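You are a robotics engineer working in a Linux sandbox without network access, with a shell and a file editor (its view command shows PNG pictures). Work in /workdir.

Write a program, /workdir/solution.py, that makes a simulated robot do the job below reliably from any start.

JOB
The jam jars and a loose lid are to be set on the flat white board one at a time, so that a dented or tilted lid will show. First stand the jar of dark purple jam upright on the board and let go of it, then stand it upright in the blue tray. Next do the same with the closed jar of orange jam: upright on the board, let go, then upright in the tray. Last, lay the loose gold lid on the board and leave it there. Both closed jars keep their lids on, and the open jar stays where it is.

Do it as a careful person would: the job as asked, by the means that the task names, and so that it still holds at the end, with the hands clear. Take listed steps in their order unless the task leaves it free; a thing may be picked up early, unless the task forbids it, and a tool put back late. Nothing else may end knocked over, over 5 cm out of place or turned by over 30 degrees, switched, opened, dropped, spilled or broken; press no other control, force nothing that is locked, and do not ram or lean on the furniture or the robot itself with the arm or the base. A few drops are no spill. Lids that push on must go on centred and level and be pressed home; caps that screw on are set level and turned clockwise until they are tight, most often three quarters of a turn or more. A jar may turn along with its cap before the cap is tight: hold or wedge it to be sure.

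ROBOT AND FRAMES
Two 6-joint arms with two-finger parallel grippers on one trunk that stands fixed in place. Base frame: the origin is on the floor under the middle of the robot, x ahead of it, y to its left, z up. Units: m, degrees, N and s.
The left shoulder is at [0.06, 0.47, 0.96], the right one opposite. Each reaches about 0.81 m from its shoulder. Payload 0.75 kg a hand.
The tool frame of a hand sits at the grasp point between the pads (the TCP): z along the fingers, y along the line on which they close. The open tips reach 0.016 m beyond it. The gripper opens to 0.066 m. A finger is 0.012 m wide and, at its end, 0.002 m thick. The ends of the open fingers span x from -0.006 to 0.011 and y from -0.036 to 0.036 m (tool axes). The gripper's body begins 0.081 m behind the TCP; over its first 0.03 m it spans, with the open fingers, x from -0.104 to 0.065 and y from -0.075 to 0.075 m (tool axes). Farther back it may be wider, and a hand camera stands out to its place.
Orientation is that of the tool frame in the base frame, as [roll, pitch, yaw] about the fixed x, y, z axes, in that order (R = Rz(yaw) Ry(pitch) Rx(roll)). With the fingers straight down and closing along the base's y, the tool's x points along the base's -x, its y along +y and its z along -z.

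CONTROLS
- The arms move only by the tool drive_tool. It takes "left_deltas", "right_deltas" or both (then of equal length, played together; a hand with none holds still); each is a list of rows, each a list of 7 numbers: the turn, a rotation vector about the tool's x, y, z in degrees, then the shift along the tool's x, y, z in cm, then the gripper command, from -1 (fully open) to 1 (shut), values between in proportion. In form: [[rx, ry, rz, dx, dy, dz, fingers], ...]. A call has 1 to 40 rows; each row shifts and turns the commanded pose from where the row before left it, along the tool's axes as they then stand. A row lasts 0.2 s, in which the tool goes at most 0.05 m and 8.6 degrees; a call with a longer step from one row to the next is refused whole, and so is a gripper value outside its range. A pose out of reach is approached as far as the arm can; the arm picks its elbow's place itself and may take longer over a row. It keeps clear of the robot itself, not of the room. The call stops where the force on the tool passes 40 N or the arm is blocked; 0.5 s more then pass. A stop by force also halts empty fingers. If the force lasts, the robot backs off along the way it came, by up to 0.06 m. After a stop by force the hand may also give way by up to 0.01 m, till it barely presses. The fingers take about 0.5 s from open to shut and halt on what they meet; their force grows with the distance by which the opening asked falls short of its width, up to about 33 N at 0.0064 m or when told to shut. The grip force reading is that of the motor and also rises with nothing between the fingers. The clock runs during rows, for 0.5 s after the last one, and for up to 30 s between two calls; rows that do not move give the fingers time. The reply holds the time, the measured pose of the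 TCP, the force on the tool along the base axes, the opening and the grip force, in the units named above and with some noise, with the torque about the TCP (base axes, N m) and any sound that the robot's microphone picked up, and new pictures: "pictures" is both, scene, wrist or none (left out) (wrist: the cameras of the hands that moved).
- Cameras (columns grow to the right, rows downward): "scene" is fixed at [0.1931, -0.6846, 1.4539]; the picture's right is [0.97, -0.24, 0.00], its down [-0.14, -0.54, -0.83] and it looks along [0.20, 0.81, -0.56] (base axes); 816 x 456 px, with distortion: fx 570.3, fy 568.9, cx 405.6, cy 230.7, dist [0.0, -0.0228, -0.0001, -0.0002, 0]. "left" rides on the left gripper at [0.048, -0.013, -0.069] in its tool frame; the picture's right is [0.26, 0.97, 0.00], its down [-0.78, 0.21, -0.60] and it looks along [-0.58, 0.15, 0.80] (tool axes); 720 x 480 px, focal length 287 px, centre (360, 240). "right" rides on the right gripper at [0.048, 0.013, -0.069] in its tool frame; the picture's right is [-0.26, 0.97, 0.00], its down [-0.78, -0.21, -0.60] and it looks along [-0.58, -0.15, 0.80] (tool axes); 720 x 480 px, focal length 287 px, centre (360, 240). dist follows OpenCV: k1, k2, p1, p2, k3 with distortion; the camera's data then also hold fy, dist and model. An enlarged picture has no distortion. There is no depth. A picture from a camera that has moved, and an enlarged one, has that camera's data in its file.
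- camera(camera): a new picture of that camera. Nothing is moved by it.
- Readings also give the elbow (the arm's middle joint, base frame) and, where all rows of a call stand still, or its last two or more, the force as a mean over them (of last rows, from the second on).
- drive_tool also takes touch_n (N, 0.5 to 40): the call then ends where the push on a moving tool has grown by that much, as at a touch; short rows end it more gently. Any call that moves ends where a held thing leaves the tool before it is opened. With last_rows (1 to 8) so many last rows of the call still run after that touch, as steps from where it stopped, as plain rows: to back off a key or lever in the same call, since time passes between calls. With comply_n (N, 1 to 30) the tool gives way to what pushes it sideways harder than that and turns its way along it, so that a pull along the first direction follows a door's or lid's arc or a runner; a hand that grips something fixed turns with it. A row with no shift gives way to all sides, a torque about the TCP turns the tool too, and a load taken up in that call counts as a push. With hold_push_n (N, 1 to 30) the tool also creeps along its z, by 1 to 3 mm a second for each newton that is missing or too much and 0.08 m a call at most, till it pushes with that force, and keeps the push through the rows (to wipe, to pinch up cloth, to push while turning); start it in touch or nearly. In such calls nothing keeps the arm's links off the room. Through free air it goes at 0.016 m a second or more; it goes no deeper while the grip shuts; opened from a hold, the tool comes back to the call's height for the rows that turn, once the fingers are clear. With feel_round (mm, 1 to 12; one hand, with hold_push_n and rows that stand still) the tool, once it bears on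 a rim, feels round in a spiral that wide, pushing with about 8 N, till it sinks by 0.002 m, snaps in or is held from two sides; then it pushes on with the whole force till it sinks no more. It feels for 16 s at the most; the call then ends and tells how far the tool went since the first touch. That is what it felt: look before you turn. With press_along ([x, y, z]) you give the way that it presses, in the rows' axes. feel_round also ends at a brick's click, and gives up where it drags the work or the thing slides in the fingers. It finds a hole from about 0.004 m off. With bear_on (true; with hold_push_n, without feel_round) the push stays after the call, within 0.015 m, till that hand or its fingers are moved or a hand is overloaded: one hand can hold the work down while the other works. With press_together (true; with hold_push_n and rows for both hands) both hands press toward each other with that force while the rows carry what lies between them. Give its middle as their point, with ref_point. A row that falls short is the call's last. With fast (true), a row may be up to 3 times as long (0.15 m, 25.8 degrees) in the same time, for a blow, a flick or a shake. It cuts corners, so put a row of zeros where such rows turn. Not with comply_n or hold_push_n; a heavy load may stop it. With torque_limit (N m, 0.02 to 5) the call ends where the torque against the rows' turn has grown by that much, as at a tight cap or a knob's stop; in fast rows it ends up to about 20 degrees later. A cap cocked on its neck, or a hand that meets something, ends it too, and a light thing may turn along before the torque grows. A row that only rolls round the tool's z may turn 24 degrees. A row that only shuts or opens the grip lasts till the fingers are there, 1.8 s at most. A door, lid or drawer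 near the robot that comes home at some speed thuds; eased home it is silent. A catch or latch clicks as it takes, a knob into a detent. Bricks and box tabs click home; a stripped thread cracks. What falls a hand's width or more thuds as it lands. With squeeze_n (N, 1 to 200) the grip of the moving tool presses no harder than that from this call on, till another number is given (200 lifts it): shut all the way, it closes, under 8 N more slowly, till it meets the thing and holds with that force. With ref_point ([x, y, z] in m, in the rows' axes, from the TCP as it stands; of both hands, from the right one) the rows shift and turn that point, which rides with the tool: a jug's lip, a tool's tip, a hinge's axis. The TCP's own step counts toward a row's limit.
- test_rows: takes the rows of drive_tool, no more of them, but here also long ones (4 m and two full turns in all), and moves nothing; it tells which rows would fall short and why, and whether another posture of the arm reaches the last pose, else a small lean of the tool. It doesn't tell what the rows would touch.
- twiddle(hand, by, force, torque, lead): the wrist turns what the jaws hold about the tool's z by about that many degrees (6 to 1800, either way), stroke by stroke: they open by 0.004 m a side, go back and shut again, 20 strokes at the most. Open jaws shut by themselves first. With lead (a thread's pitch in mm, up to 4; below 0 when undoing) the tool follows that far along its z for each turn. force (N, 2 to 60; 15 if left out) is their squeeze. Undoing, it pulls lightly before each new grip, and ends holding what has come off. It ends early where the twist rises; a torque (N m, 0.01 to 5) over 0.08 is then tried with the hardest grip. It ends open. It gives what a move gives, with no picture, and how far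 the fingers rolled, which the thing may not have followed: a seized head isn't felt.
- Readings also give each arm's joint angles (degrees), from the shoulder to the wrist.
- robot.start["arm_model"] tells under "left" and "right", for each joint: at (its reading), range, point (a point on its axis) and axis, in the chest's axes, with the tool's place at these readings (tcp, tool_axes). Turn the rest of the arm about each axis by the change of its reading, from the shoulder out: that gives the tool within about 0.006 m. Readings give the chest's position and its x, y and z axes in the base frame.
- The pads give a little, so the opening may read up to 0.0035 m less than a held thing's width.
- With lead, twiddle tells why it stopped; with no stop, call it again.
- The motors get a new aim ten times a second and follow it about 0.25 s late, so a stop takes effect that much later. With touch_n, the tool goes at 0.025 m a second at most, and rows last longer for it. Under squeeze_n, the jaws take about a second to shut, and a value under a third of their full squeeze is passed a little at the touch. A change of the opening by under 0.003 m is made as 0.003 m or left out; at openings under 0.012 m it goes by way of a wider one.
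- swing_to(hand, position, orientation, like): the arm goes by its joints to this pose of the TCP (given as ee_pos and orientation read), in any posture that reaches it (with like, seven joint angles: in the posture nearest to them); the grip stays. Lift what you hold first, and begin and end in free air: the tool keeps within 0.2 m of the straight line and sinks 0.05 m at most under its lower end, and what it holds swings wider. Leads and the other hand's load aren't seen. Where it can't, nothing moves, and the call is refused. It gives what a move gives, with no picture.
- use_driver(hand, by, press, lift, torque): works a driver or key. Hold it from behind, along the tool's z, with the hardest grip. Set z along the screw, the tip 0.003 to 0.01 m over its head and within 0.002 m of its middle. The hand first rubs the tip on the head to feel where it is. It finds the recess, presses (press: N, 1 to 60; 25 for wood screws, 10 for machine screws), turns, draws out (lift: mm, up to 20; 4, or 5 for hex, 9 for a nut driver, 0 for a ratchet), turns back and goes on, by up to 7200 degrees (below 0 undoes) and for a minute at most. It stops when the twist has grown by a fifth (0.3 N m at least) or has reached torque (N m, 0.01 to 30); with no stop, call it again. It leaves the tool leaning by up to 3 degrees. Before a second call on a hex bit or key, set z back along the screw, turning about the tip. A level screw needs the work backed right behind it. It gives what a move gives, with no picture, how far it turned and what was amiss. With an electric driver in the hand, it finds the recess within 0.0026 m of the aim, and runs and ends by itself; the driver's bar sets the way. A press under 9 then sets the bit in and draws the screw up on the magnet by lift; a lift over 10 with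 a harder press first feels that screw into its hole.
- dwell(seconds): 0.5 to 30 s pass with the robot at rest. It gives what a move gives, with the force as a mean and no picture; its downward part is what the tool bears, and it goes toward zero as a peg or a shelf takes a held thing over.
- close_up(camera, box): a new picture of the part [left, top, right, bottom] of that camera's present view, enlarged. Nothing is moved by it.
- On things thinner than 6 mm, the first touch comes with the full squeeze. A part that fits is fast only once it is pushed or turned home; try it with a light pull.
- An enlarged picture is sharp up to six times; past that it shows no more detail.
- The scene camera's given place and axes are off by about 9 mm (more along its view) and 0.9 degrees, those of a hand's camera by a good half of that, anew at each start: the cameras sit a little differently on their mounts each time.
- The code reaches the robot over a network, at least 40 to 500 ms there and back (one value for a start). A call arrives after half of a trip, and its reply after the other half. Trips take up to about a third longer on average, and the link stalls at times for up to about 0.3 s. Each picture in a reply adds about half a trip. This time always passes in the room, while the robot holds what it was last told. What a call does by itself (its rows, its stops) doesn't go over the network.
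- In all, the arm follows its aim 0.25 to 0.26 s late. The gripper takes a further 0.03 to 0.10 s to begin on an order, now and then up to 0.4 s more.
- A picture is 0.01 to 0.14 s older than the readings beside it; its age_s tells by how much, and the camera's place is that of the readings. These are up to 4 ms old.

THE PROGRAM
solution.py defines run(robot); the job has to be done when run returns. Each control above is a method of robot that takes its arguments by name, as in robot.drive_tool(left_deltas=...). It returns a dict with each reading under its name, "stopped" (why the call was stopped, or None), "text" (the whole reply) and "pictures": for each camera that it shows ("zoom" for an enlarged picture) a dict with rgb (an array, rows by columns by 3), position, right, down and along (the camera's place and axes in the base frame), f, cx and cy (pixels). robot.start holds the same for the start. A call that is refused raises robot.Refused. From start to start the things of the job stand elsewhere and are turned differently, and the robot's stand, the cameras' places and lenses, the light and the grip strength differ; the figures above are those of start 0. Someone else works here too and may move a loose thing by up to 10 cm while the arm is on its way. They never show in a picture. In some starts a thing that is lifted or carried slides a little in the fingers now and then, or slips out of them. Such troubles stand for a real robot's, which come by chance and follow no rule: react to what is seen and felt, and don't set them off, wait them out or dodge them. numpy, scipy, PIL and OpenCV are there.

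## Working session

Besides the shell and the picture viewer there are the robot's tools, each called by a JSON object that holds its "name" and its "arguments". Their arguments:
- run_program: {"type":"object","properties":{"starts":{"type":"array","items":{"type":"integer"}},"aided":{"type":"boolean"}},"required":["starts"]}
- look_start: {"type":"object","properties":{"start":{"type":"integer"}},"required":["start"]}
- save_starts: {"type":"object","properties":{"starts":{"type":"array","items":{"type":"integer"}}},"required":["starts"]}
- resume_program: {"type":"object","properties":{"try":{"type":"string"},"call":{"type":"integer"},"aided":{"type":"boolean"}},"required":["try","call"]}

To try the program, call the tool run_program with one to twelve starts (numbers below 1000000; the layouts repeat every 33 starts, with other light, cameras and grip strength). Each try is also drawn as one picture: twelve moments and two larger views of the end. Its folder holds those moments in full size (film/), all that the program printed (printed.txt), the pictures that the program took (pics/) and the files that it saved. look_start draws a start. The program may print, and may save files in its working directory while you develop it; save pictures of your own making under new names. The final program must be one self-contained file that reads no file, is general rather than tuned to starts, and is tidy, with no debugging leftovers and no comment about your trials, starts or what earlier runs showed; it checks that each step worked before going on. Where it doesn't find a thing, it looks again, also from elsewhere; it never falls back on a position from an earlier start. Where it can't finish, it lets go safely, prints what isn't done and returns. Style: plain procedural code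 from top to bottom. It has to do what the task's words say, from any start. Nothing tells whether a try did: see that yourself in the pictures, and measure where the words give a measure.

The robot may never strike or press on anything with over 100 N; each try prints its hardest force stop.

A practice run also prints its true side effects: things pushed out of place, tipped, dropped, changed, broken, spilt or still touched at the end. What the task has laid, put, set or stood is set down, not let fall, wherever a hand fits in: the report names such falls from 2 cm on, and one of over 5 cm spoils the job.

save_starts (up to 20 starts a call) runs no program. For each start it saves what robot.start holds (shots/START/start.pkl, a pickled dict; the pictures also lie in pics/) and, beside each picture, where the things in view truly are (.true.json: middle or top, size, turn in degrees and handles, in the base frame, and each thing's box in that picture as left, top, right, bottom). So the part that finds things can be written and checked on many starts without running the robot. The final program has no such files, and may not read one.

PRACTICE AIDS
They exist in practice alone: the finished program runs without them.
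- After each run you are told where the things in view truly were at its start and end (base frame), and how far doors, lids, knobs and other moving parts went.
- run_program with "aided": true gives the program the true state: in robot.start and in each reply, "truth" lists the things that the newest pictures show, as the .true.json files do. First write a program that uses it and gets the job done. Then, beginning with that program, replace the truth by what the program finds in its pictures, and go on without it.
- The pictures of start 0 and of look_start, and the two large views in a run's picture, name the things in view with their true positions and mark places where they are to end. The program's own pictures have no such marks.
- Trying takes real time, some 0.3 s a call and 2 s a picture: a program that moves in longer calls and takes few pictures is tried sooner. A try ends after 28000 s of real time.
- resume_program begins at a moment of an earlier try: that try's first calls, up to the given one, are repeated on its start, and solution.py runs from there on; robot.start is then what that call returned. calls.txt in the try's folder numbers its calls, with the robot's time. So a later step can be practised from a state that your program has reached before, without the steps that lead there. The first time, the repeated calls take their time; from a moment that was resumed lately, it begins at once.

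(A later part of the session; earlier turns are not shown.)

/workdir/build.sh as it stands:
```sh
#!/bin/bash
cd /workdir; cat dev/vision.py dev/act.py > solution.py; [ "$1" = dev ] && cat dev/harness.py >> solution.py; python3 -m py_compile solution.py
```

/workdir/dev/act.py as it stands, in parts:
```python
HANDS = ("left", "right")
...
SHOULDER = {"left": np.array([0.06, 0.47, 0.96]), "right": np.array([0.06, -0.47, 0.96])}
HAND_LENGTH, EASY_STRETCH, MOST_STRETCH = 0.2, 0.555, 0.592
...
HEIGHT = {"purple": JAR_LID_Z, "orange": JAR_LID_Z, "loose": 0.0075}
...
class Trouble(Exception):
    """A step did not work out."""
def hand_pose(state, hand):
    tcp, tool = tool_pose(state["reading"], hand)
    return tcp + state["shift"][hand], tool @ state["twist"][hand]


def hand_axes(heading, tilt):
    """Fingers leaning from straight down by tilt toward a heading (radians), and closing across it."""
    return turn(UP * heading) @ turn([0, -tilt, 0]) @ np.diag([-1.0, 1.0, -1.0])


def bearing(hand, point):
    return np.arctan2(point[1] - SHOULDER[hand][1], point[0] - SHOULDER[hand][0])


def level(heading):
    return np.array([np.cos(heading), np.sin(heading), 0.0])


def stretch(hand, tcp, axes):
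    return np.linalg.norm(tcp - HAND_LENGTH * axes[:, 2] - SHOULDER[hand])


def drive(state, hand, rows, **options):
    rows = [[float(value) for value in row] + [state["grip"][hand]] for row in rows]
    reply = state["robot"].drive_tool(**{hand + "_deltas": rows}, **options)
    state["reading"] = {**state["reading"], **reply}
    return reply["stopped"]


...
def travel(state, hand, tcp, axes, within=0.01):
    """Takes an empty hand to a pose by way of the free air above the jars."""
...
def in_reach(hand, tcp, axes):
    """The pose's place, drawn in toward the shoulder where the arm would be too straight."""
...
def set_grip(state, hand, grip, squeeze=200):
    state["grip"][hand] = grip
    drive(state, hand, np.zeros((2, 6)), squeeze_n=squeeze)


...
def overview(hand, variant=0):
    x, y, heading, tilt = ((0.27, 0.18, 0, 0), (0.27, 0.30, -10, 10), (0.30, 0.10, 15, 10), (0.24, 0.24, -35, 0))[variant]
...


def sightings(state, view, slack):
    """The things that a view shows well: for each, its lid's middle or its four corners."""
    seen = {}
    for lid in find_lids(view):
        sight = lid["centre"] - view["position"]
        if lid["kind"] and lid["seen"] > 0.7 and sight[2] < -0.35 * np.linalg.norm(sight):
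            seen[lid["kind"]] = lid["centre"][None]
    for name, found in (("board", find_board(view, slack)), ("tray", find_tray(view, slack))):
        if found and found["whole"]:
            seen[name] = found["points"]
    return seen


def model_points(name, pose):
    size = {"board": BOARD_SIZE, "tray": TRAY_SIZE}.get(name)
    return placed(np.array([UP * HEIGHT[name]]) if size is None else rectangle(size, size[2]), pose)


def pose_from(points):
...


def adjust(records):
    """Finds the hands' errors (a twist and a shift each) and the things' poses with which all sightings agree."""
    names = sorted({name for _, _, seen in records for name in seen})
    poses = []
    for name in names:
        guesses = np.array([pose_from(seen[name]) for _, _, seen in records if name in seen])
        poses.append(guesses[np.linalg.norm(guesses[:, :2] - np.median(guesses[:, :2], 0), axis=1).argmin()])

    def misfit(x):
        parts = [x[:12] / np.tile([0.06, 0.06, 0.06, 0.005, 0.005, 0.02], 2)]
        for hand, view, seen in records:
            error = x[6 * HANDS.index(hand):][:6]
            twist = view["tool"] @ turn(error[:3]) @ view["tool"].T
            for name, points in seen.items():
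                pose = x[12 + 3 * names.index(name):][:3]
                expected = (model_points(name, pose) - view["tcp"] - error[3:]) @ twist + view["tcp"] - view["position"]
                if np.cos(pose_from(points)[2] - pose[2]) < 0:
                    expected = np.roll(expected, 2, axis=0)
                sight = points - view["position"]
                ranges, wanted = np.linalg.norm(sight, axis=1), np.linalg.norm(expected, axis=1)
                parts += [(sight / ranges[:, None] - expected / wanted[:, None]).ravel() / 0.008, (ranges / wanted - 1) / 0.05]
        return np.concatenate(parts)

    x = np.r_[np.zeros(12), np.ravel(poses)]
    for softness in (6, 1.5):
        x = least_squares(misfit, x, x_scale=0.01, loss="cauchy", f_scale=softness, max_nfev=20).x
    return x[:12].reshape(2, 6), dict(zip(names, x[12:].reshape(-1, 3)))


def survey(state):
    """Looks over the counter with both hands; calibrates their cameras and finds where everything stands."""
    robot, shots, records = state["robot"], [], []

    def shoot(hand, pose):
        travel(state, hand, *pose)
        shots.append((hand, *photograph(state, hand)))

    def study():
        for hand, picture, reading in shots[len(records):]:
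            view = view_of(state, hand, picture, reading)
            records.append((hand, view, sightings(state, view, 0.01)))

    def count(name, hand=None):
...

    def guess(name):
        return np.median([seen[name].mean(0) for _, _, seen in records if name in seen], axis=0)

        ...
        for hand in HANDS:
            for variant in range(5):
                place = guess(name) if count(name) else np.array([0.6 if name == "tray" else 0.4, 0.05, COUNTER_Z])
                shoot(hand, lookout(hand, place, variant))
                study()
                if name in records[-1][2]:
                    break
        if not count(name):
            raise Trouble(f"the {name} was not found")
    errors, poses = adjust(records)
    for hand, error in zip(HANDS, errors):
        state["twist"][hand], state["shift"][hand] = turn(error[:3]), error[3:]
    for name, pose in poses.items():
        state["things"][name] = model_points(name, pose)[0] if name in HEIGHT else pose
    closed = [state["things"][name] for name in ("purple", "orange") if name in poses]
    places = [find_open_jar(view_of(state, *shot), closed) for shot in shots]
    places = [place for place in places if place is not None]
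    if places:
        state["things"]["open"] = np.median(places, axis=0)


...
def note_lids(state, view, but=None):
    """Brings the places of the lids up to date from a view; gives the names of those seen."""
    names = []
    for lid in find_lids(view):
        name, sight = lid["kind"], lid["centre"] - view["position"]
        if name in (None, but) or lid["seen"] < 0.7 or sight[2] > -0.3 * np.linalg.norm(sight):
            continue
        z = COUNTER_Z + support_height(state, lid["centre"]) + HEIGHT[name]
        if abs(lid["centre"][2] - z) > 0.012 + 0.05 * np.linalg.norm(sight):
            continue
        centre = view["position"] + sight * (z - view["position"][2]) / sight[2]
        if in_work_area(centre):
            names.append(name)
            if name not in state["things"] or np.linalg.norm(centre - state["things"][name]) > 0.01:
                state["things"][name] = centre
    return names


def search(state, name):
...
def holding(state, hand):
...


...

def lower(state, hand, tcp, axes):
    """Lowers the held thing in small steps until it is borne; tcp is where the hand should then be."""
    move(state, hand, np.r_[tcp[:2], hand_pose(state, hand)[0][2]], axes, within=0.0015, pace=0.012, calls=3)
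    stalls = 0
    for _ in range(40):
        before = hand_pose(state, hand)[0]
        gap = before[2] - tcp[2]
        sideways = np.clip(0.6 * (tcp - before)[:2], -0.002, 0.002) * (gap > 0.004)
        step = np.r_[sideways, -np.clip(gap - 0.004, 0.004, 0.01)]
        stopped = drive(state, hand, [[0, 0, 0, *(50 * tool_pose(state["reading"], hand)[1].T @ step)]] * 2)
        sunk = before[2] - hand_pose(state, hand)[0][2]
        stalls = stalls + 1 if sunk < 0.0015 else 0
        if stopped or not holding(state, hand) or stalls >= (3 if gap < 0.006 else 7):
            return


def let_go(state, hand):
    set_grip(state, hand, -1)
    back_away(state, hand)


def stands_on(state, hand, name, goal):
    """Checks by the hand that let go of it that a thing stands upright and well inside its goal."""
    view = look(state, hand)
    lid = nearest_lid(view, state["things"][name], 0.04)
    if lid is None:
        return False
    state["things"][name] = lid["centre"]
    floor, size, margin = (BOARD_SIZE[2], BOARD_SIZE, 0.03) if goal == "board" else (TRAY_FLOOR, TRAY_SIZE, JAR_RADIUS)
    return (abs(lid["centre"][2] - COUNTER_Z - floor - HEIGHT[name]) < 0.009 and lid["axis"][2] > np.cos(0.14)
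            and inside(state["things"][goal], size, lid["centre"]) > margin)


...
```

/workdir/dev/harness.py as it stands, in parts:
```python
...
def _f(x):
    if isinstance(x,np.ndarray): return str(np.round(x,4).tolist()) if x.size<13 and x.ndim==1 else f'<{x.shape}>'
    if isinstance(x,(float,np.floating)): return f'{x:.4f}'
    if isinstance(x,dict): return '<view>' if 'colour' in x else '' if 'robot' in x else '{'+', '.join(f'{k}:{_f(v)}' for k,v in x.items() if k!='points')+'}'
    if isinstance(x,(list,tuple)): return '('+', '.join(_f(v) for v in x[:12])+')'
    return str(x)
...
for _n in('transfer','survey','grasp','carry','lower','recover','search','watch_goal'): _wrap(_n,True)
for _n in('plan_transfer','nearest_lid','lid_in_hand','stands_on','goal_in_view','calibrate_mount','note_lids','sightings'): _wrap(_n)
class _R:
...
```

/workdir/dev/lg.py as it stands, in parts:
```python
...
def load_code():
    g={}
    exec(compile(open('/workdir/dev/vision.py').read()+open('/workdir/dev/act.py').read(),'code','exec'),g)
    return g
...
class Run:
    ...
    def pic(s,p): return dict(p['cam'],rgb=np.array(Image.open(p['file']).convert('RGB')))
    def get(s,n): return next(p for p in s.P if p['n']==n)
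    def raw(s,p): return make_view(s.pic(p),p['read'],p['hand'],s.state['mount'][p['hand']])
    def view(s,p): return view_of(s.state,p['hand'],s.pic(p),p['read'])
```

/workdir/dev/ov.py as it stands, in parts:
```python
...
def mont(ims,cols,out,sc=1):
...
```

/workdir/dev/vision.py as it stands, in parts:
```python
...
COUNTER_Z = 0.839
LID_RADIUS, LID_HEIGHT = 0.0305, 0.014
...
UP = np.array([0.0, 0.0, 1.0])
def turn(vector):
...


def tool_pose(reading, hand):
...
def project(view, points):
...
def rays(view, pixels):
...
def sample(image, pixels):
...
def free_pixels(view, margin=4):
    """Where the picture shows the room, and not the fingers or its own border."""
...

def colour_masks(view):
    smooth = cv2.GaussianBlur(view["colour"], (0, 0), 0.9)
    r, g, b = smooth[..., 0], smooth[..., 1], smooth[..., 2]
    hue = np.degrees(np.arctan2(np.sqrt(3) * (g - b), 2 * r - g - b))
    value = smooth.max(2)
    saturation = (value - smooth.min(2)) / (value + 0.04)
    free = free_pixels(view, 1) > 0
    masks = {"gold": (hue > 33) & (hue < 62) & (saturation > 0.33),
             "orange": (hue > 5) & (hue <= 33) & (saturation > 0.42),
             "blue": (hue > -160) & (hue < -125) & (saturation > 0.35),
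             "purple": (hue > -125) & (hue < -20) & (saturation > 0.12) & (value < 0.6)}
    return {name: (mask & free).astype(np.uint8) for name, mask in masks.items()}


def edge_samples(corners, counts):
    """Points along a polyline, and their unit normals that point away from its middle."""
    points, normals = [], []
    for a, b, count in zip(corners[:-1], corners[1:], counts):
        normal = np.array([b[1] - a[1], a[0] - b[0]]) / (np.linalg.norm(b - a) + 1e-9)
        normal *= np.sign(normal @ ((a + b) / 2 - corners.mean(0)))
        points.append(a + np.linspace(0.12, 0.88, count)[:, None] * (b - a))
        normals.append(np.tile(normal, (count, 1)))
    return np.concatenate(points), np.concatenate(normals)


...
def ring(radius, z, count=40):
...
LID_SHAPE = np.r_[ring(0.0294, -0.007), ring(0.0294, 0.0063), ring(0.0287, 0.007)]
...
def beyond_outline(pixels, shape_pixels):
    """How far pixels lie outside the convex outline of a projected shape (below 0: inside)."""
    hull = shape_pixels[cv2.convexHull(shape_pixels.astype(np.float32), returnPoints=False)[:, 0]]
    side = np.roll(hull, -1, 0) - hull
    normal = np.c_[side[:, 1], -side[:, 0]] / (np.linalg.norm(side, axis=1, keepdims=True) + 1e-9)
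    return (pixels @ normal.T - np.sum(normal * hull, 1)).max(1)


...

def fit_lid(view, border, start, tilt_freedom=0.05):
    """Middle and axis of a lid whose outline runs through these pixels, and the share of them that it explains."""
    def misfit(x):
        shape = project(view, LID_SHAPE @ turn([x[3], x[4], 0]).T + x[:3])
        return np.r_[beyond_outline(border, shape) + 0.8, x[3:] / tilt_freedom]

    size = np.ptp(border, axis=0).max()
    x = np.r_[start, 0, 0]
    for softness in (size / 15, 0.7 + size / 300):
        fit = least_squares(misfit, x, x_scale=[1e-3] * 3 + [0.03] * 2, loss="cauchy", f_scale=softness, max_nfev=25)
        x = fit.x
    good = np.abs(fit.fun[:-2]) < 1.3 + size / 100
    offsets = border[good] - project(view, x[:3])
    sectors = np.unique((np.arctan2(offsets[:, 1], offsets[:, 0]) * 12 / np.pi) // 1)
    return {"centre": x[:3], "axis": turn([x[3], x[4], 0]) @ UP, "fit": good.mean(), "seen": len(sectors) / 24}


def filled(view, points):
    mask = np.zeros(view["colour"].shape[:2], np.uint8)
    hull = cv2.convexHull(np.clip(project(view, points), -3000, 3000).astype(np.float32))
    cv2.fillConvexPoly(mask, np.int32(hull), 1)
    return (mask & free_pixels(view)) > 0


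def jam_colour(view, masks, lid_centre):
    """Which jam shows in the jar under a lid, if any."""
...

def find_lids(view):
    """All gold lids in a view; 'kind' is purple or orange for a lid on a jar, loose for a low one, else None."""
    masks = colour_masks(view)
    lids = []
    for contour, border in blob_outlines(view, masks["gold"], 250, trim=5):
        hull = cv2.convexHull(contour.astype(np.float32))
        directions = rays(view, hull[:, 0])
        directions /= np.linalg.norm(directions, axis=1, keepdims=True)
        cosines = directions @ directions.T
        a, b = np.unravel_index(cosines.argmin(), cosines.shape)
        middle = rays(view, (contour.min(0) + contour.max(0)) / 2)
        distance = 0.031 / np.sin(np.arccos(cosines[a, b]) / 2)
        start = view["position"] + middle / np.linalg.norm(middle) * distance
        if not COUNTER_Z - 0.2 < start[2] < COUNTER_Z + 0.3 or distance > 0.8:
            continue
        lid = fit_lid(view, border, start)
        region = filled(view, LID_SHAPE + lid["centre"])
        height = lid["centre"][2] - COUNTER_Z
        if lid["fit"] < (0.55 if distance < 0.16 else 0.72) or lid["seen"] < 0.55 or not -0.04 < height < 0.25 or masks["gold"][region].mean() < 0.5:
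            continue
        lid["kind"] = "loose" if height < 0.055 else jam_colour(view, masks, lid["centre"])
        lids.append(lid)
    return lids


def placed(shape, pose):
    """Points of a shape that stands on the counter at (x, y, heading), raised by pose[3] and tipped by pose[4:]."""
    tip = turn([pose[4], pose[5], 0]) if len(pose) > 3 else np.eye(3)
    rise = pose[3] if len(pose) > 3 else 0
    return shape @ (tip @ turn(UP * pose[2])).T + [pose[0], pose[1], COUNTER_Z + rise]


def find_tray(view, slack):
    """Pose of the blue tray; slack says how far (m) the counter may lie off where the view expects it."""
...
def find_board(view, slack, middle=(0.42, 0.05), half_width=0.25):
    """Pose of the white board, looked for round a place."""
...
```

View /workdir/m.png

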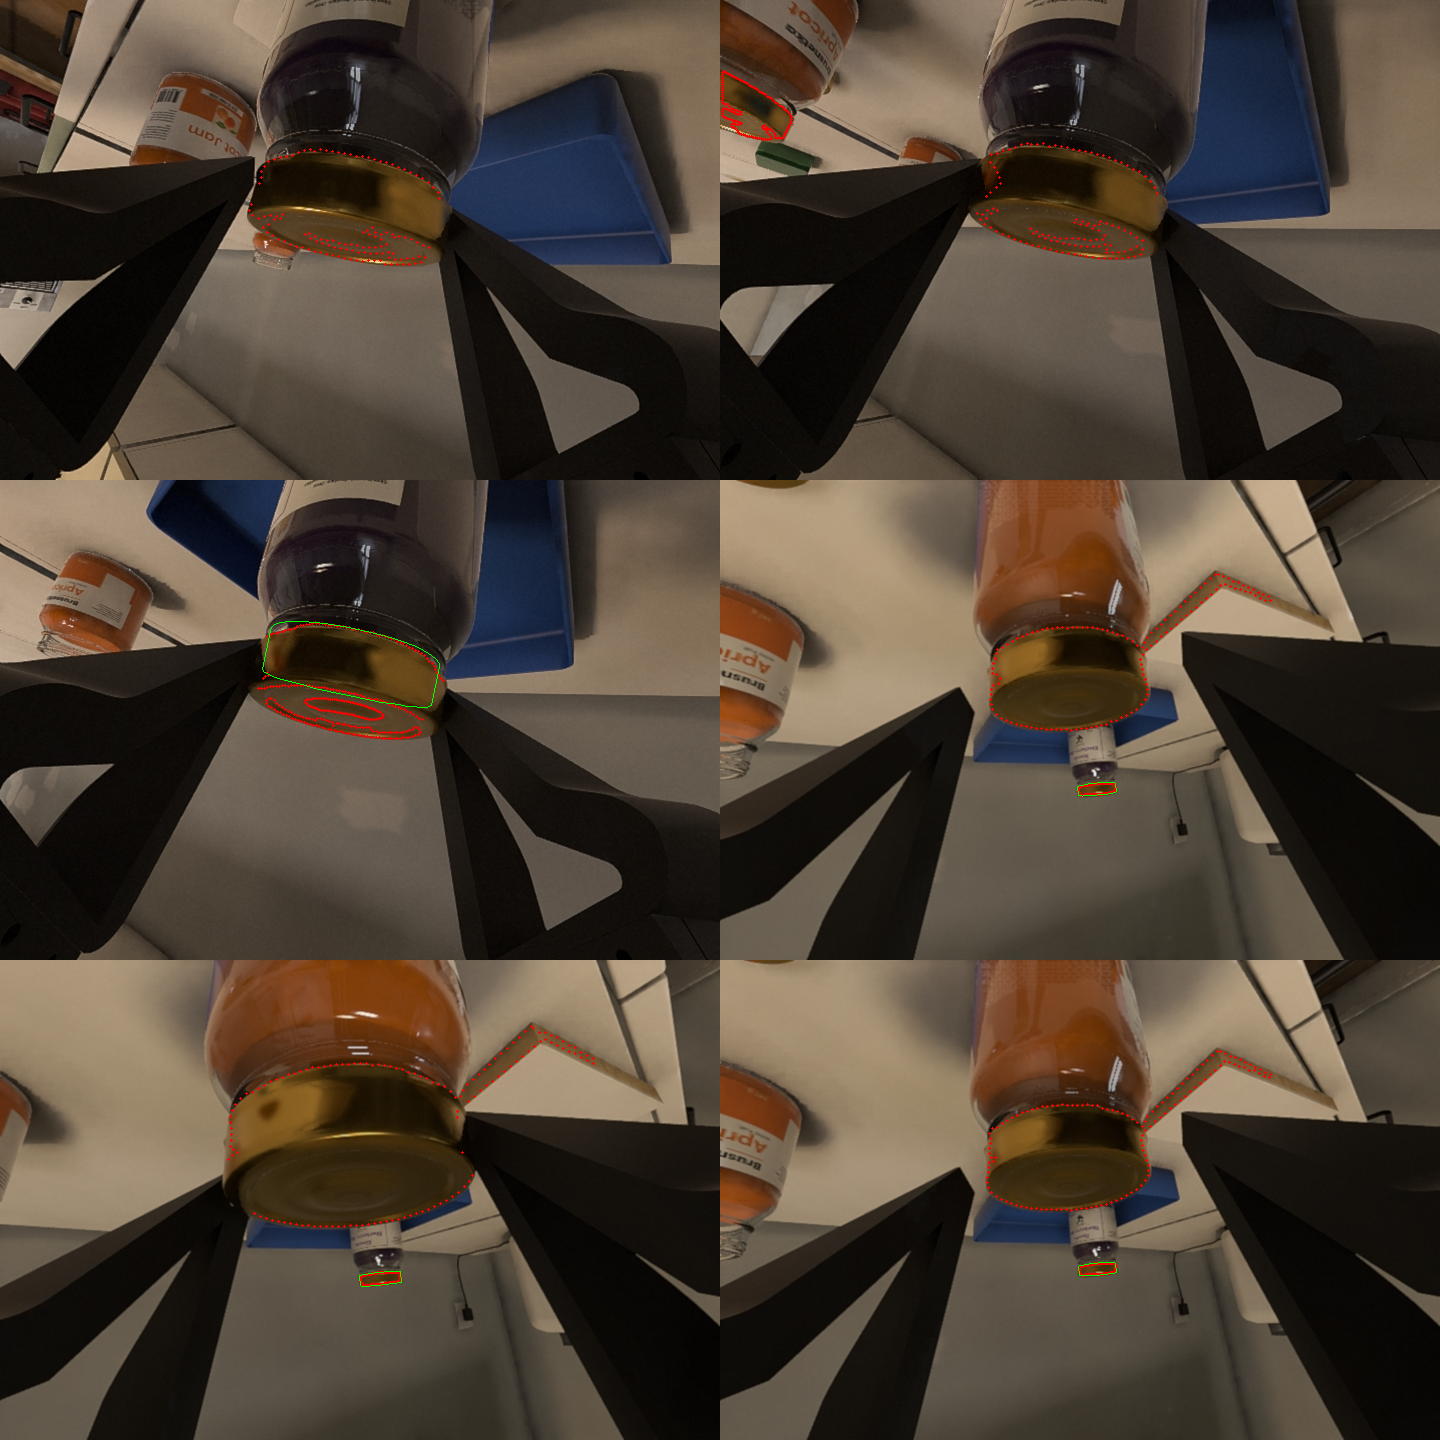

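```bash
cd /workdir && cat > /tmp/a2.py <<'EOF'
import sys; sys.path.insert(0,'/workdir/dev')
from lg import *
R=Run('004_start1')
ims=[]
for n in (114,164,261):
    p=R.get(n); v=R.view(p); c=cv2.GaussianBlur(v['colour'],(0,0),1.2)+0.015
    L=np.log(c); y=L[...,1]-L[...,2]; o=L[...,0]-L[...,1]
    box=(slice(60,300),slice(180,560))
    ims+=[np.uint8(np.clip(v['colour'][box]**0.6*200,0,255)),np.uint8(np.clip(y[box]*200+30,0,255)),np.uint8(np.clip(o[box]*300+30,0,255)),np.uint8(np.clip((y-1.0*o)[box]*300+100,0,255))]
mont(ims,4,'/workdir/m.png')
EOF
python3 /tmp/a2.py
```

```text
(no output)
```

View /workdir/m.png

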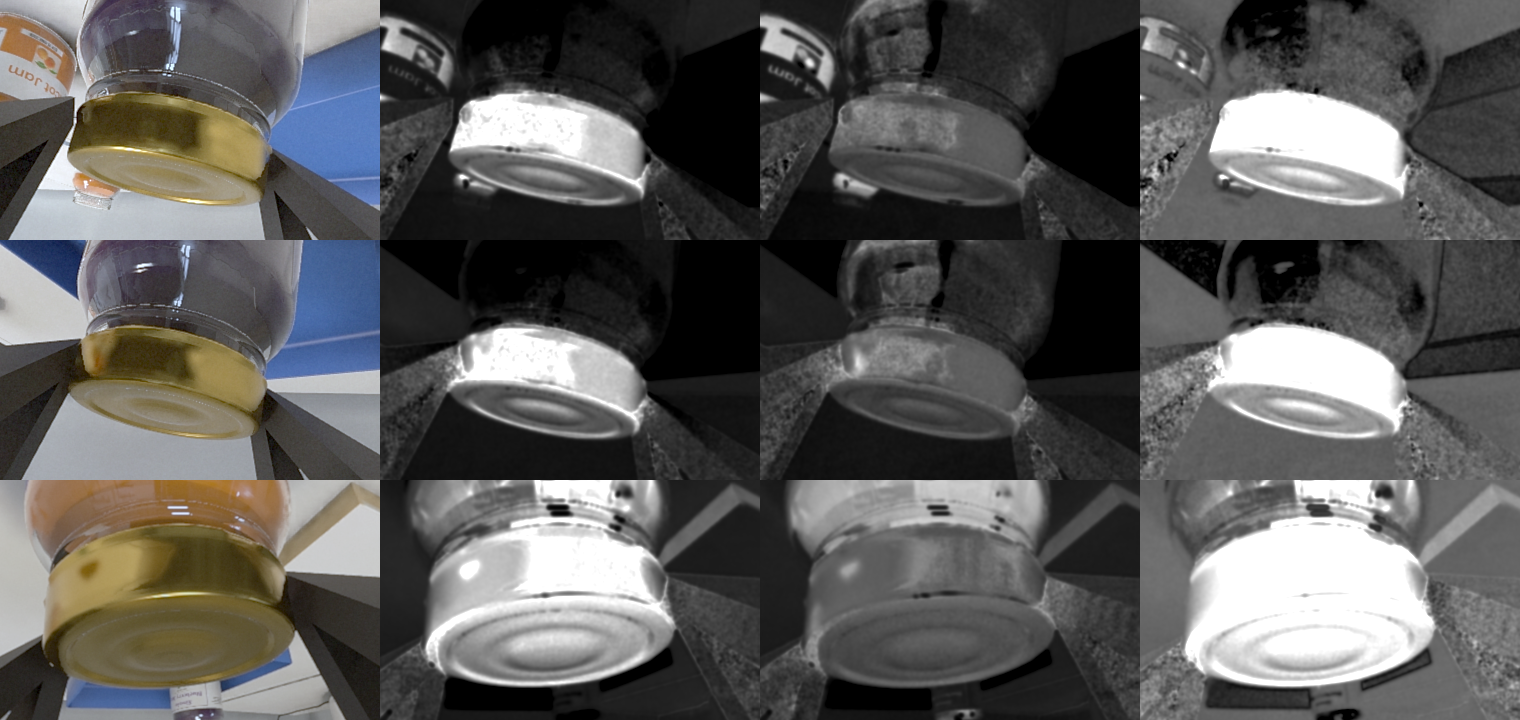

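```bash
cd /workdir && cat dev/evalv.py && cp dev/vision.py dev/vision_v1.py && python3 - <<'EOF'
s=open('dev/vision.py').read()
a=s.index('def colour_masks'); b=s.index('def edge_samples')
s=s[:a]+'''def hue_saturation_value(view):
    smooth = cv2.GaussianBlur(view["colour"], (0, 0), 0.9)
    r, g, b = smooth[..., 0], smooth[..., 1], smooth[..., 2]
    value = smooth.max(2)
    return np.degrees(np.arctan2(np.sqrt(3) * (g - b), 2 * r - g - b)), (value - smooth.min(2)) / (value + 0.04), value


def colour_masks(view):
    hue, saturation, value = hue_saturation_value(view)
    free = free_pixels(view, 1) > 0
    masks = {"gold": (hue > 33) & (hue < 62) & (saturation > 0.33),
             "orange": (hue > 5) & (hue <= 33) & (saturation > 0.42),
             "blue": (hue > -160) & (hue < -125) & (saturation > 0.35),
             "purple": (hue > -125) & (hue < -20) & (saturation > 0.12) & (value < 0.6)}
    return {name: (mask & free).astype(np.uint8) for name, mask in masks.items()}


def goldness(view):
    """How much each pixel looks like a gold lid, from 0 to 1."""
    hue, saturation, _ = hue_saturation_value(view)
    return np.interp(hue, (29, 37, 60, 75), (0, 1, 1, 0)) * np.interp(saturation, (0.14, 0.42), (0, 1))


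'''+s[b:]
a=s.index('def fit_lid'); b=s.index('def filled')
s=s[:a]+'''def lid_guesses(view, gold, free):
    """Places, best first, at which a level lid would cover a gold patch that has little gold round it."""
    circle = ring(0.0294, 0, 16)
    found = []
    for distance in 0.055 * 1.1 ** np.arange(29):
        stride = max(2, int(view["f"] * LID_RADIUS / distance / 7))
        pixels = np.argwhere((gold * free)[::stride, ::stride] > 0.5)[:, ::-1] * stride + 0.5
        sight = rays(view, pixels)
        centres = view["position"] + distance * sight / np.linalg.norm(sight, axis=1, keepdims=True)
        near = (np.abs(centres[:, 2] - COUNTER_Z - 0.1) < 0.15) & (centres[:, 0] > 0.15)
        pixels, centres, sight = pixels[near, None], centres[near], sight[near]
        rim = centres[:, None] + circle + np.sign(sight @ circle.T)[..., None] * UP * LID_HEIGHT / 2
        spokes = project(view, rim) - pixels
        inner, outer = (pixels + share * spokes for share in (0.8, 1.2))
        shown = sample(free, inner) * sample(free, outer)
        contrast = (sample(gold, inner) + sample(gold, pixels + 0.4 * spokes)) / 2 - sample(gold, outer)
        score = np.mean(shown * contrast + 0.35 * (1 - shown), axis=1)
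        found.append(np.c_[score, pixels[:, 0], centres][score > 0.5])
    found, guesses = np.concatenate(found), []
    while len(found) and len(guesses) < 6:
        guesses.append(found[found[:, 0].argmax(), 3:])
        found = found[beyond_outline(found[:, 1:3], project(view, LID_SHAPE + guesses[-1])) > 1]
    return guesses


def fit_lid(view, gold, free, centre):
    """Fits a lid's outline to the edge of the gold: its middle, its axis, and how much of the outline is borne out."""
    def shape(x):
        return project(view, LID_SHAPE @ turn([x[3], x[4], 0]).T + x[:3])

    x = np.r_[centre, 0, 0]
    for reach in (0.1, 0.05, 0.025):
        hull = cv2.convexHull(shape(x).astype(np.float32))[:, 0]
        hull, size = np.r_[hull, hull[:1]], np.ptp(hull, axis=0).max()
        length = np.r_[0, np.cumsum(np.linalg.norm(np.diff(hull, axis=0), axis=1))]
        points = np.stack([np.interp(np.arange(72) / 72 * length[-1], length, hull[:, k]) for k in (0, 1)], 1)
        tangent = np.roll(points, -1, 0) - np.roll(points, 1, 0)
        normals = tangent[:, ::-1] * [1, -1] / (np.linalg.norm(tangent, axis=1, keepdims=True) + 1e-9)
        offsets = np.linspace(-1, 1, 41) * max(reach * size, 2.5)
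        lines = points[:, None] + offsets[:, None] * normals[:, None]
        step = sum(sample(gold, lines - width * normals[:, None]) - sample(gold, lines + width * normals[:, None])
                   for width in (0.7, 1.5, 1.5 + size / 60)) / 3
        best = (step - 0.15 * np.linspace(-1, 1, 41) ** 2).argmax(1)
        border = lines[np.arange(72), best]
        shown = sample(free, points) * sample(free, border) > 0.5
        used = shown & (step[np.arange(72), best] > 0.25)
        if used.sum() < 20:
            return None
        fit = least_squares(lambda x: np.r_[beyond_outline(border[used], shape(x)) + 0.5, x[3:] / 0.05], x, max_nfev=15,
                            x_scale=[1e-3] * 3 + [0.03] * 2, loss="cauchy", f_scale=0.5 + reach * size / 8)
        x = fit.x
    good = np.sum(np.abs(fit.fun[:-2]) < 1.3 + size / 100)
    return {"centre": x[:3], "axis": turn([x[3], x[4], 0]) @ UP, "fit": good / shown.sum(), "seen": good / 72}


'''+s[b:]
a=s.index('def find_lids'); b=s.index('def placed')
s=s[:a]+'''def find_lids(view):
    """All gold lids in a view; 'kind' is purple or orange for a lid on a jar, loose for a low one, else None."""
    gold, free, masks = goldness(view), free_pixels(view, 3).astype(np.float32), colour_masks(view)
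    lids = []
    for guess in lid_guesses(view, gold, free):
        lid = fit_lid(view, gold, free, guess)
        if lid and lid["fit"] > 0.7 and lid["seen"] > 0.45 and -0.04 < lid["centre"][2] - COUNTER_Z < 0.25:
            lid["kind"] = "loose" if lid["centre"][2] < COUNTER_Z + 0.055 else jam_colour(view, masks, lid["centre"])
            lids.append(lid)
    return lids


'''+s[b:]
s=s.replace('''    hull = shape_pixels[cv2''','''    hull = shape_pixels[cv2''')
open('dev/vision.py','w').write(s)
EOF
cat > /tmp/a.py <<'EOF'
import sys; sys.path.insert(0,'/workdir/dev')
from lg import *
import time
R=Run(sys.argv[1])
ns=[int(a) for a in sys.argv[2:]]
ims=[]
for n in ns:
    p=R.get(n); v=R.view(p); im=R.pic(p)['rgb'].copy()
    t=time.time(); L=find_lids(v); t=time.time()-t
    for l in L:
        cv2.polylines(im,[np.int32(cv2.convexHull(project(v,LID_SHAPE@turn(np.cross(UP,l['axis'])).T+l['centre']).astype(np.float32)))],True,(0,255,0),1)
    print(n,round(t,2),[(l['kind'],np.round(v['tool'].T@(l['centre']-v['tcp'])*1000,1).tolist(),np.round(l['axis'][:2],3).tolist(),round(l['fit'],2),round(l['seen'],2)) for l in L])
    ims.append(im)
mont(ims,2 if len(ims)<7 else 3,'/workdir/m.png',1 if len(ims)<5 else 0.7)
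EOF
python3 /tmp/a.py 004_start1 114 158 164 224 261 287
```

```text
import sys,time; sys.path.insert(0,'dev')
from truepose import *
def dataset():
    for s in range(20):
        d=pickle.load(open(f'shots/{s}/start.pkl','rb')); P=list(pics('003',[s]))
        for h in('left','right'):
            P.append(dict(hand=h,tag='start',pic=d['pictures'][h],read=d,T=start_truth(s),start=s))
        for h in('left','right'):
            vs=[make_view(r['pic'],r['read'],h,np.zeros(3)) for r in P if r['hand']==h and r['tag'] in('park','s1','start')]
            m,q=calibrate_mount(vs)
            if q<0.8: print('mount',s,h,q)
            for r in P:
                if r['hand']==h: yield r,make_view(r['pic'],r['read'],h,m)
def vis(v,X):
    u=project(v,X); f=free_pixels(v); ok=(u[:,0]>0)&(u[:,0]<719)&(u[:,1]>0)&(u[:,1]<479); u=u[ok].astype(int)
    return f[u[:,1],u[:,0]].sum()/len(X)
def dense(X): return np.concatenate([a+(b-a)*np.linspace(0,1,10)[:,None] for a,b in zip(X,np.roll(X,-1,0))])
if __name__=='__main__':
  what=sys.argv[1]; bad=[]; errs=[]; tt=0;n=0
  for r,v in dataset():
    T=r['T']; name=f"{r['start']}{r['hand'][0]} {r['tag']}"; t0=time.time(); n+=1
    if what in('b','t'):
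        t=[t for t in T if t['name'][:3]==('mel' if what=='b' else 'har')]
        if not t: continue
        t=t[0]; pose=[*t['centre'][:2],np.radians(t['yaw'])]; SZ=BOARD_SIZE if what=='b' else TRAY_SIZE
        vs=vis(v,dense(placed(rectangle(SZ,SZ[2]),pose))); f=(find_board if what=='b' else find_tray)(v,0.01)
        im=r['pic']['rgb'].copy(); cv2.putText(im,name,(10,470),0,1,(0,255,0),2)
        if f:
            e=np.linalg.norm(f['pose'][:2]-pose[:2]); a=abs(np.degrees(np.arcsin(np.sin(f['pose'][2]-pose[2])))); errs.append((e,a,f['whole'],f.get('score',0),f['shown'][1] if 'shown' in f else 0))
            cv2.polylines(im,[np.int32(project(v,f['points']))],True,(0,255,0),1)
            if e>(0.04 if what=='b' else 0.05) or a>7: print('WRONG',name,round(e,3),round(a),round(vs,2),f['whole'],f.get('good'),f.get('shown')); bad.append(im)
        elif vs>0.8: print('miss',name,round(vs,2)); bad.append(im)
    else:
        L=find_lids(v); im=r['pic']['rgb'].copy(); cv2.putText(im,name,(10,470),0,1,(0,255,0),2); fl=False
        TL=[t for t in T if t['name']=='lid']; kind=lambda t:'loose' if t['centre'][2]<.9 else 'purple' if any(j['name'][:4]=='blue' and np.hypot(*np.subtract(j['centre'],t['centre'])[:2])<.01 for j in T) else 'orange'
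        for l in L:
            cv2.polylines(im,[np.int32(cv2.convexHull(project(v,LID_SHAPE+l['centre']).astype(np.float32)))],True,(0,255,0),1)
            t=min(TL,key=lambda t:np.linalg.norm(l['centre']-t['centre'])); e=np.linalg.norm(l['centre']-t['centre']); d=np.linalg.norm(v['position']-t['centre'])
            errs.append((e,(np.linalg.norm(v['position']-l['centre'])/d-1)*100,d<0.2))
            if e>0.015+0.08*d or l['kind']!=kind(t): print('WRONG',name,round(e,3),round(d,2),l['kind'],kind(t),round(l['fit'],2),round(l['seen'],2)); fl=True
        for t in TL:
            d=np.linalg.norm(v['position']-t['centre'])
            if vis(v,LID_SHAPE*1.3+t['centre'])>0.9 and d<0.55 and not any(np.linalg.norm(l['centre']-t['centre'])<0.06 for l in L): print('miss',name,kind(t),round(d,2)); fl=True
        if fl: bad.append(im)
    tt+=time.time()-t0
  E=np.array(errs); print('n',n,len(E),'time',round(tt/n,2),'median',np.median(E,0),'flag',np.median(E[E[:,2]>0],0), E[E[:,2]>0].std(0),np.percentile(E,[2,10,90,98],axis=0).round(3).T.tolist())
  if bad: mont(bad[:12],4,f'm_{what}.png',0.6)
114 0.28 [('purple', [1.7, -0.0, 1.9], [-0.015, -0.007], np.float64(1.0), np.float64(0.85))]
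158 0.31 [('purple', [1.7, -0.3, 5.8], [-0.02, -0.006], np.float64(1.0), np.float64(0.75))]
164 0.24 [('purple', [1.8, 0.0, 5.7], [-0.007, -0.008], np.float64(1.0), np.float64(0.78))]
224 0.22 [('orange', [-12.3, -4.9, 35.3], [0.029, -0.06], np.float64(1.0), np.float64(1.0)), ('purple', [-302.7, -50.6, 229.8], [0.04, -0.059], np.float64(1.0), np.float64(1.0))]
261 0.3 [('orange', [5.0, 1.1, 3.5], [0.032, -0.061], np.float64(0.97), np.float64(0.79)), ('purple', [-283.7, -42.8, 196.5], [0.016, -0.058], np.float64(1.0), np.float64(1.0))]
287 0.26 [('orange', [-10.0, -5.0, 33.4], [0.028, -0.061], np.float64(0.97), np.float64(0.97)), ('purple', [-300.8, -49.5, 228.5], [0.034, -0.057], np.float64(1.0), np.float64(1.0))]
```

```bash
cd /workdir && time python3 dev/evalv.py l 2>&1 | tail -40
```

```text
WRONG 1l s1 0.094 0.45 orange orange 0.79 0.79
miss 1l s1 orange 0.45
miss 2l B2 loose 0.44
WRONG 4l P2 0.066 0.43 orange orange 1.0 0.6
mount 8 left 0.7083333333333334
mount 8 right 0.75
mount 9 left 0.6527777777777778
mount 15 left 0.5
n 178 239 time 0.16 median [ 0.01278932 -1.23090052  0.        ] flag [ 0.00501399 -0.99338527  1.        ] [0.00299848 1.55378215 0.        ] [[0.002, 0.005, 0.024, 0.036], [-3.676, -2.589, 1.535, 3.55], [0.0, 0.0, 1.0, 1.0]]
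real	0m41.398s
user	0m41.156s
sys	0m0.395s
```

View /workdir/m.png

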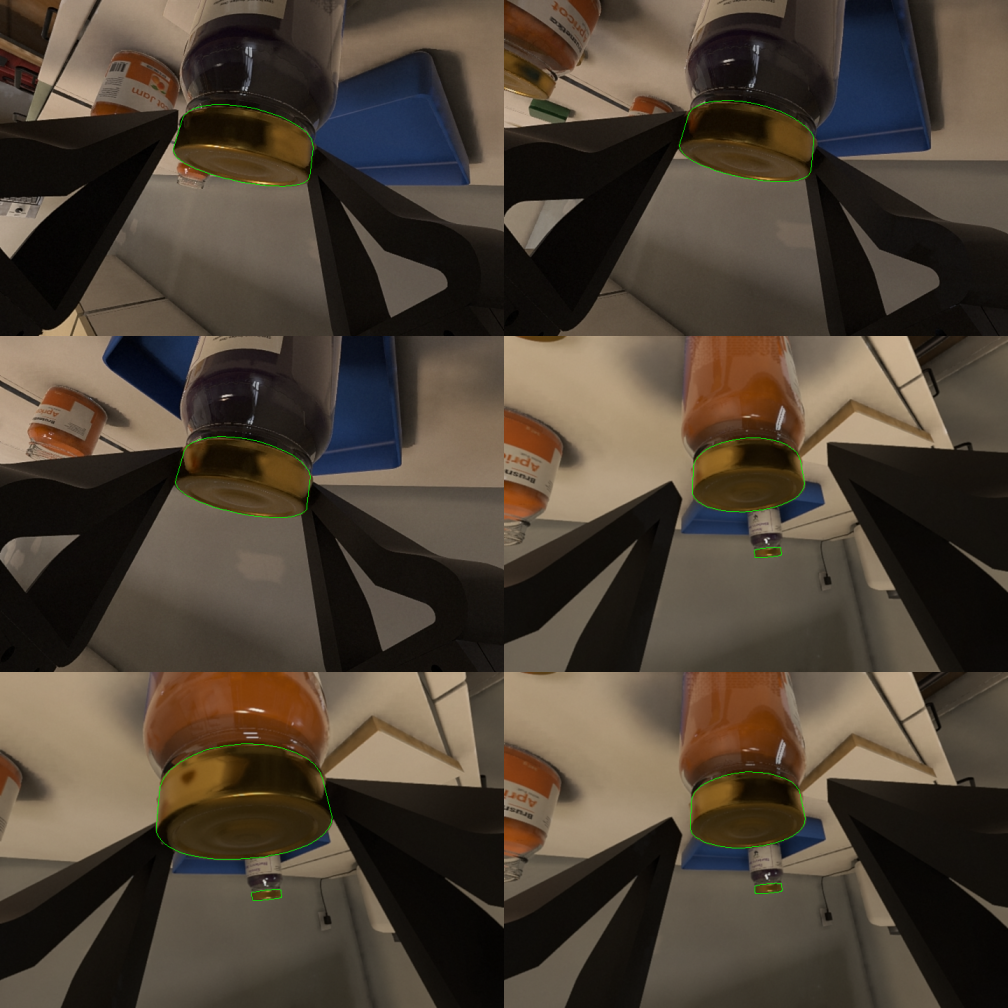

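```bash
cd /workdir
python3 - <<'EOF'
s=open('dev/act.py').read()
a=s.index('def sightings'); b=s.index('def model_points')
s=s[:a]+'''def close_look(hand, point):
    """A pose just above the jars' height from which a point shows at short range."""
    heading = bearing(hand, point)
    for tilt in np.radians(np.arange(10, 46, 5)):
        axes = hand_axes(heading, tilt)
        tcp = np.r_[point[:2], 1.01] - level(heading) * ((1.065 - point[2]) * np.tan(tilt + 0.3) - 0.065)
        if stretch(hand, tcp, axes) < EASY_STRETCH:
            break
    return in_reach(hand, tcp, axes), axes


def sightings(view):
    """The things that a view shows well: for each, its lid's middle and axis, or its four corners."""
    seen = {}
    for lid in find_lids(view):
        sight = lid["centre"] - view["position"]
        if lid["kind"] and lid["seen"] > 0.8 and sight[2] < -0.35 * np.linalg.norm(sight):
            seen[lid["kind"]] = dict(lid, points=lid["centre"][None])
    for name, found in (("board", find_board(view, 0.01)), ("tray", find_tray(view, 0.01))):
        if found and found["whole"]:
            seen[name] = found
    return seen


'''+s[b:]
a=s.index('def adjust'); b=s.index('def survey')
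s=s[:a]+'''def adjust(records):
    """Finds the hands' errors (a twist and a shift each) and the things' poses with which all sightings agree."""
    names = sorted({name for _, _, seen in records for name in seen})
    poses = []
    for name in names:
        guesses = np.array([pose_from(seen[name]["points"]) for _, _, seen in records if name in seen])
        poses.append(guesses[np.linalg.norm(guesses[:, :2] - np.median(guesses[:, :2], 0), axis=1).argmin()])

    def misfit(x):
        parts = []
        for hand, view, seen in records:
            error = x[6 * HANDS.index(hand):][:6]
            twist = view["tool"] @ turn(error[:3]) @ view["tool"].T
            for name, found in seen.items():
                pose = x[12 + 3 * names.index(name):][:3]
                expected = (model_points(name, pose) - view["tcp"] - error[3:]) @ twist + view["tcp"] - view["position"]
                if np.cos(pose_from(found["points"])[2] - pose[2]) < 0:
                    expected = np.roll(expected, 2, axis=0)
                sight = found["points"] - view["position"]
                ranges, wanted = (np.linalg.norm(v, axis=1, keepdims=True) for v in (sight, expected))
                noise = np.hypot(0.008, 0.0015 / ranges) * np.sqrt(len(sight))
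                parts += [(sight / ranges - expected / wanted) / noise, (ranges / wanted - 1) / 0.03 / np.sqrt(len(sight))]
                if "axis" in found and ranges < 0.2:
                    parts.append((twist @ found["axis"])[:2] / 0.025)
        misfits = np.concatenate([part.ravel() for part in parts])
        return np.r_[x[:12] / np.tile([0.05, 0.05, 0.05, 0.005, 0.005, 0.006], 2),
                     np.sign(misfits) * softness * np.sqrt(np.log1p((misfits / softness) ** 2))]

    x = np.r_[np.zeros(12), np.ravel(poses)]
    for softness in (6, 2):
        x = least_squares(misfit, x, x_scale=0.01, max_nfev=20).x
    return x[:12].reshape(2, 6), dict(zip(names, x[12:].reshape(-1, 3)))


'''+s[b:]
s=s.replace('sightings(state, view, 0.01)','sightings(view)')
s=s.replace('[seen[name].mean(0) for _, _, seen in records if name in seen]','[seen[name]["points"].mean(0) for _, _, seen in records if name in seen]')
s=s.replace('''            raise Trouble(f"the {name} was not found")
    errors''','''            raise Trouble(f"the {name} was not found")
    for hand in HANDS:
        jars = [guess(name) for name in ("purple", "orange") if count(name)]
        for place in [guess("board")] + sorted(jars, key=lambda jar: np.linalg.norm(jar - SHOULDER[hand]))[:1]:
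            shoot(hand, close_look(hand, place))
        travel(state, hand, *overview(hand, 1))
    study()
    errors''')
a=s.index('def lower'); b=s.index('def let_go')
s=s[:a]+'''def lower(state, hand, tcp, axes):
    """Lowers the held thing in small steps until it is borne; tcp is where the hand should then be."""
    stalls, sinking = 0, False
    for _ in range(40):
        before, tool = hand_pose(state, hand)
        gap, aside = before[2] - tcp[2], (tcp - before)[:2]
        step = np.r_[aside * (0.8 if gap > 0.003 else 0.0), -np.clip(gap / 2, 0.003, 0.006)]
        if gap > 0.002 and np.linalg.norm(aside) > max(0.002, gap / 2):
            step[2] = -0.001
        stopped = drive(state, hand, [[0, 0, 0, *(50 * tool_pose(state["reading"], hand)[1].T @ step)]] * 2)
        sunk = before[2] - hand_pose(state, hand)[0][2]
        sinking = sinking or sunk > 0.002
        stalls = stalls - step[2] - sunk if sunk < -0.45 * step[2] else 0
        if stopped or not holding(state, hand) or stalls > (0.005 if sinking and gap < 0.003 else 0.012 if sinking else 0.03):
            return


'''+s[b:]
s=s.replace('''    state["things"][name] = centre
    set_grip(state, hand, 1,''','''    state["things"][name] = centre
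    state["shift"][hand] = state["shift"][hand] + UP * (planned[2] - centre[2])
    centre[2] = planned[2]
    set_grip(state, hand, 1,''')
s=s.replace('''    state["things"][name] = lid["centre"]
    floor,''','''    floor,''')
s=s.replace('''    return (abs(lid["centre"][2] - COUNTER_Z - floor''','''    state["things"][name] = np.r_[lid["centre"][:2], COUNTER_Z + floor + HEIGHT[name]]
    return (abs(lid["centre"][2] - COUNTER_Z - floor''')
s=s.replace('''np.linalg.norm(centre - state["things"][name]) > 0.01:''','''np.linalg.norm(centre - state["things"][name]) > 0.015:''')
open('dev/act.py','w').write(s)
h=open('dev/harness.py').read()
h=h.replace("""if k!='points')+'}'""","""if k not in('points','good','shown'))+'}'""").replace(",'note_lids','sightings')",",'note_lids')")
open('dev/harness.py','w').write(h)
EOF
sed -i 's/sightings({},R.raw(p),0.01)/sightings(R.raw(p))/' /tmp/b.py
cat > /tmp/b.py <<'EOF'
import sys,time; sys.path.insert(0,'/workdir/dev')
from lg import *
R=Run('004_start1')
recs=[(p['hand'],R.raw(p),sightings(R.raw(p))) for p in R.P[:8]+[R.P[9],next(p for p in R.P if p['hand']=='right' and p['n']>205)]]
for k in (8,10):
    t=time.time(); e,po=adjust(recs[:k]); print(np.round(np.degrees(e[:,:3]),1),np.round(e[:,3:]*1000,1),{k:v.round(3) for k,v in po.items()},time.time()-t)
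EOF
python3 /tmp/b.py
```

```text
[[ 0.8  0.7  1.8]
 [ 0.9 -2.   0.9]] [[-6.9  1.   5. ]
 [ 6.9 -1.  -0.7]] {'board': array([0.347, 0.083, 1.824]), 'loose': array([  0.379,  -0.215, -40.41 ]), 'orange': array([ 0.351, -0.104, 38.808]), 'purple': array([3.840000e-01, 2.750000e-01, 1.128348e+03]), 'tray': array([0.593, 0.079, 1.761])} 0.4584786891937256
[[ 1.5  0.8  1.8]
 [ 1.5 -2.3  0.3]] [[-3.6  1.2  4.6]
 [ 3.6 -1.2 -1.9]] {'board': array([0.347, 0.079, 1.82 ]), 'loose': array([ 3.78000000e-01, -2.18000000e-01, -1.28319297e+07]), 'orange': array([ 3.53000000e-01, -1.08000000e-01,  1.20281212e+05]), 'purple': array([ 3.84000000e-01,  2.71000000e-01, -6.60192248e+07]), 'tray': array([0.597, 0.073, 1.758])} 1.0427043437957764
```

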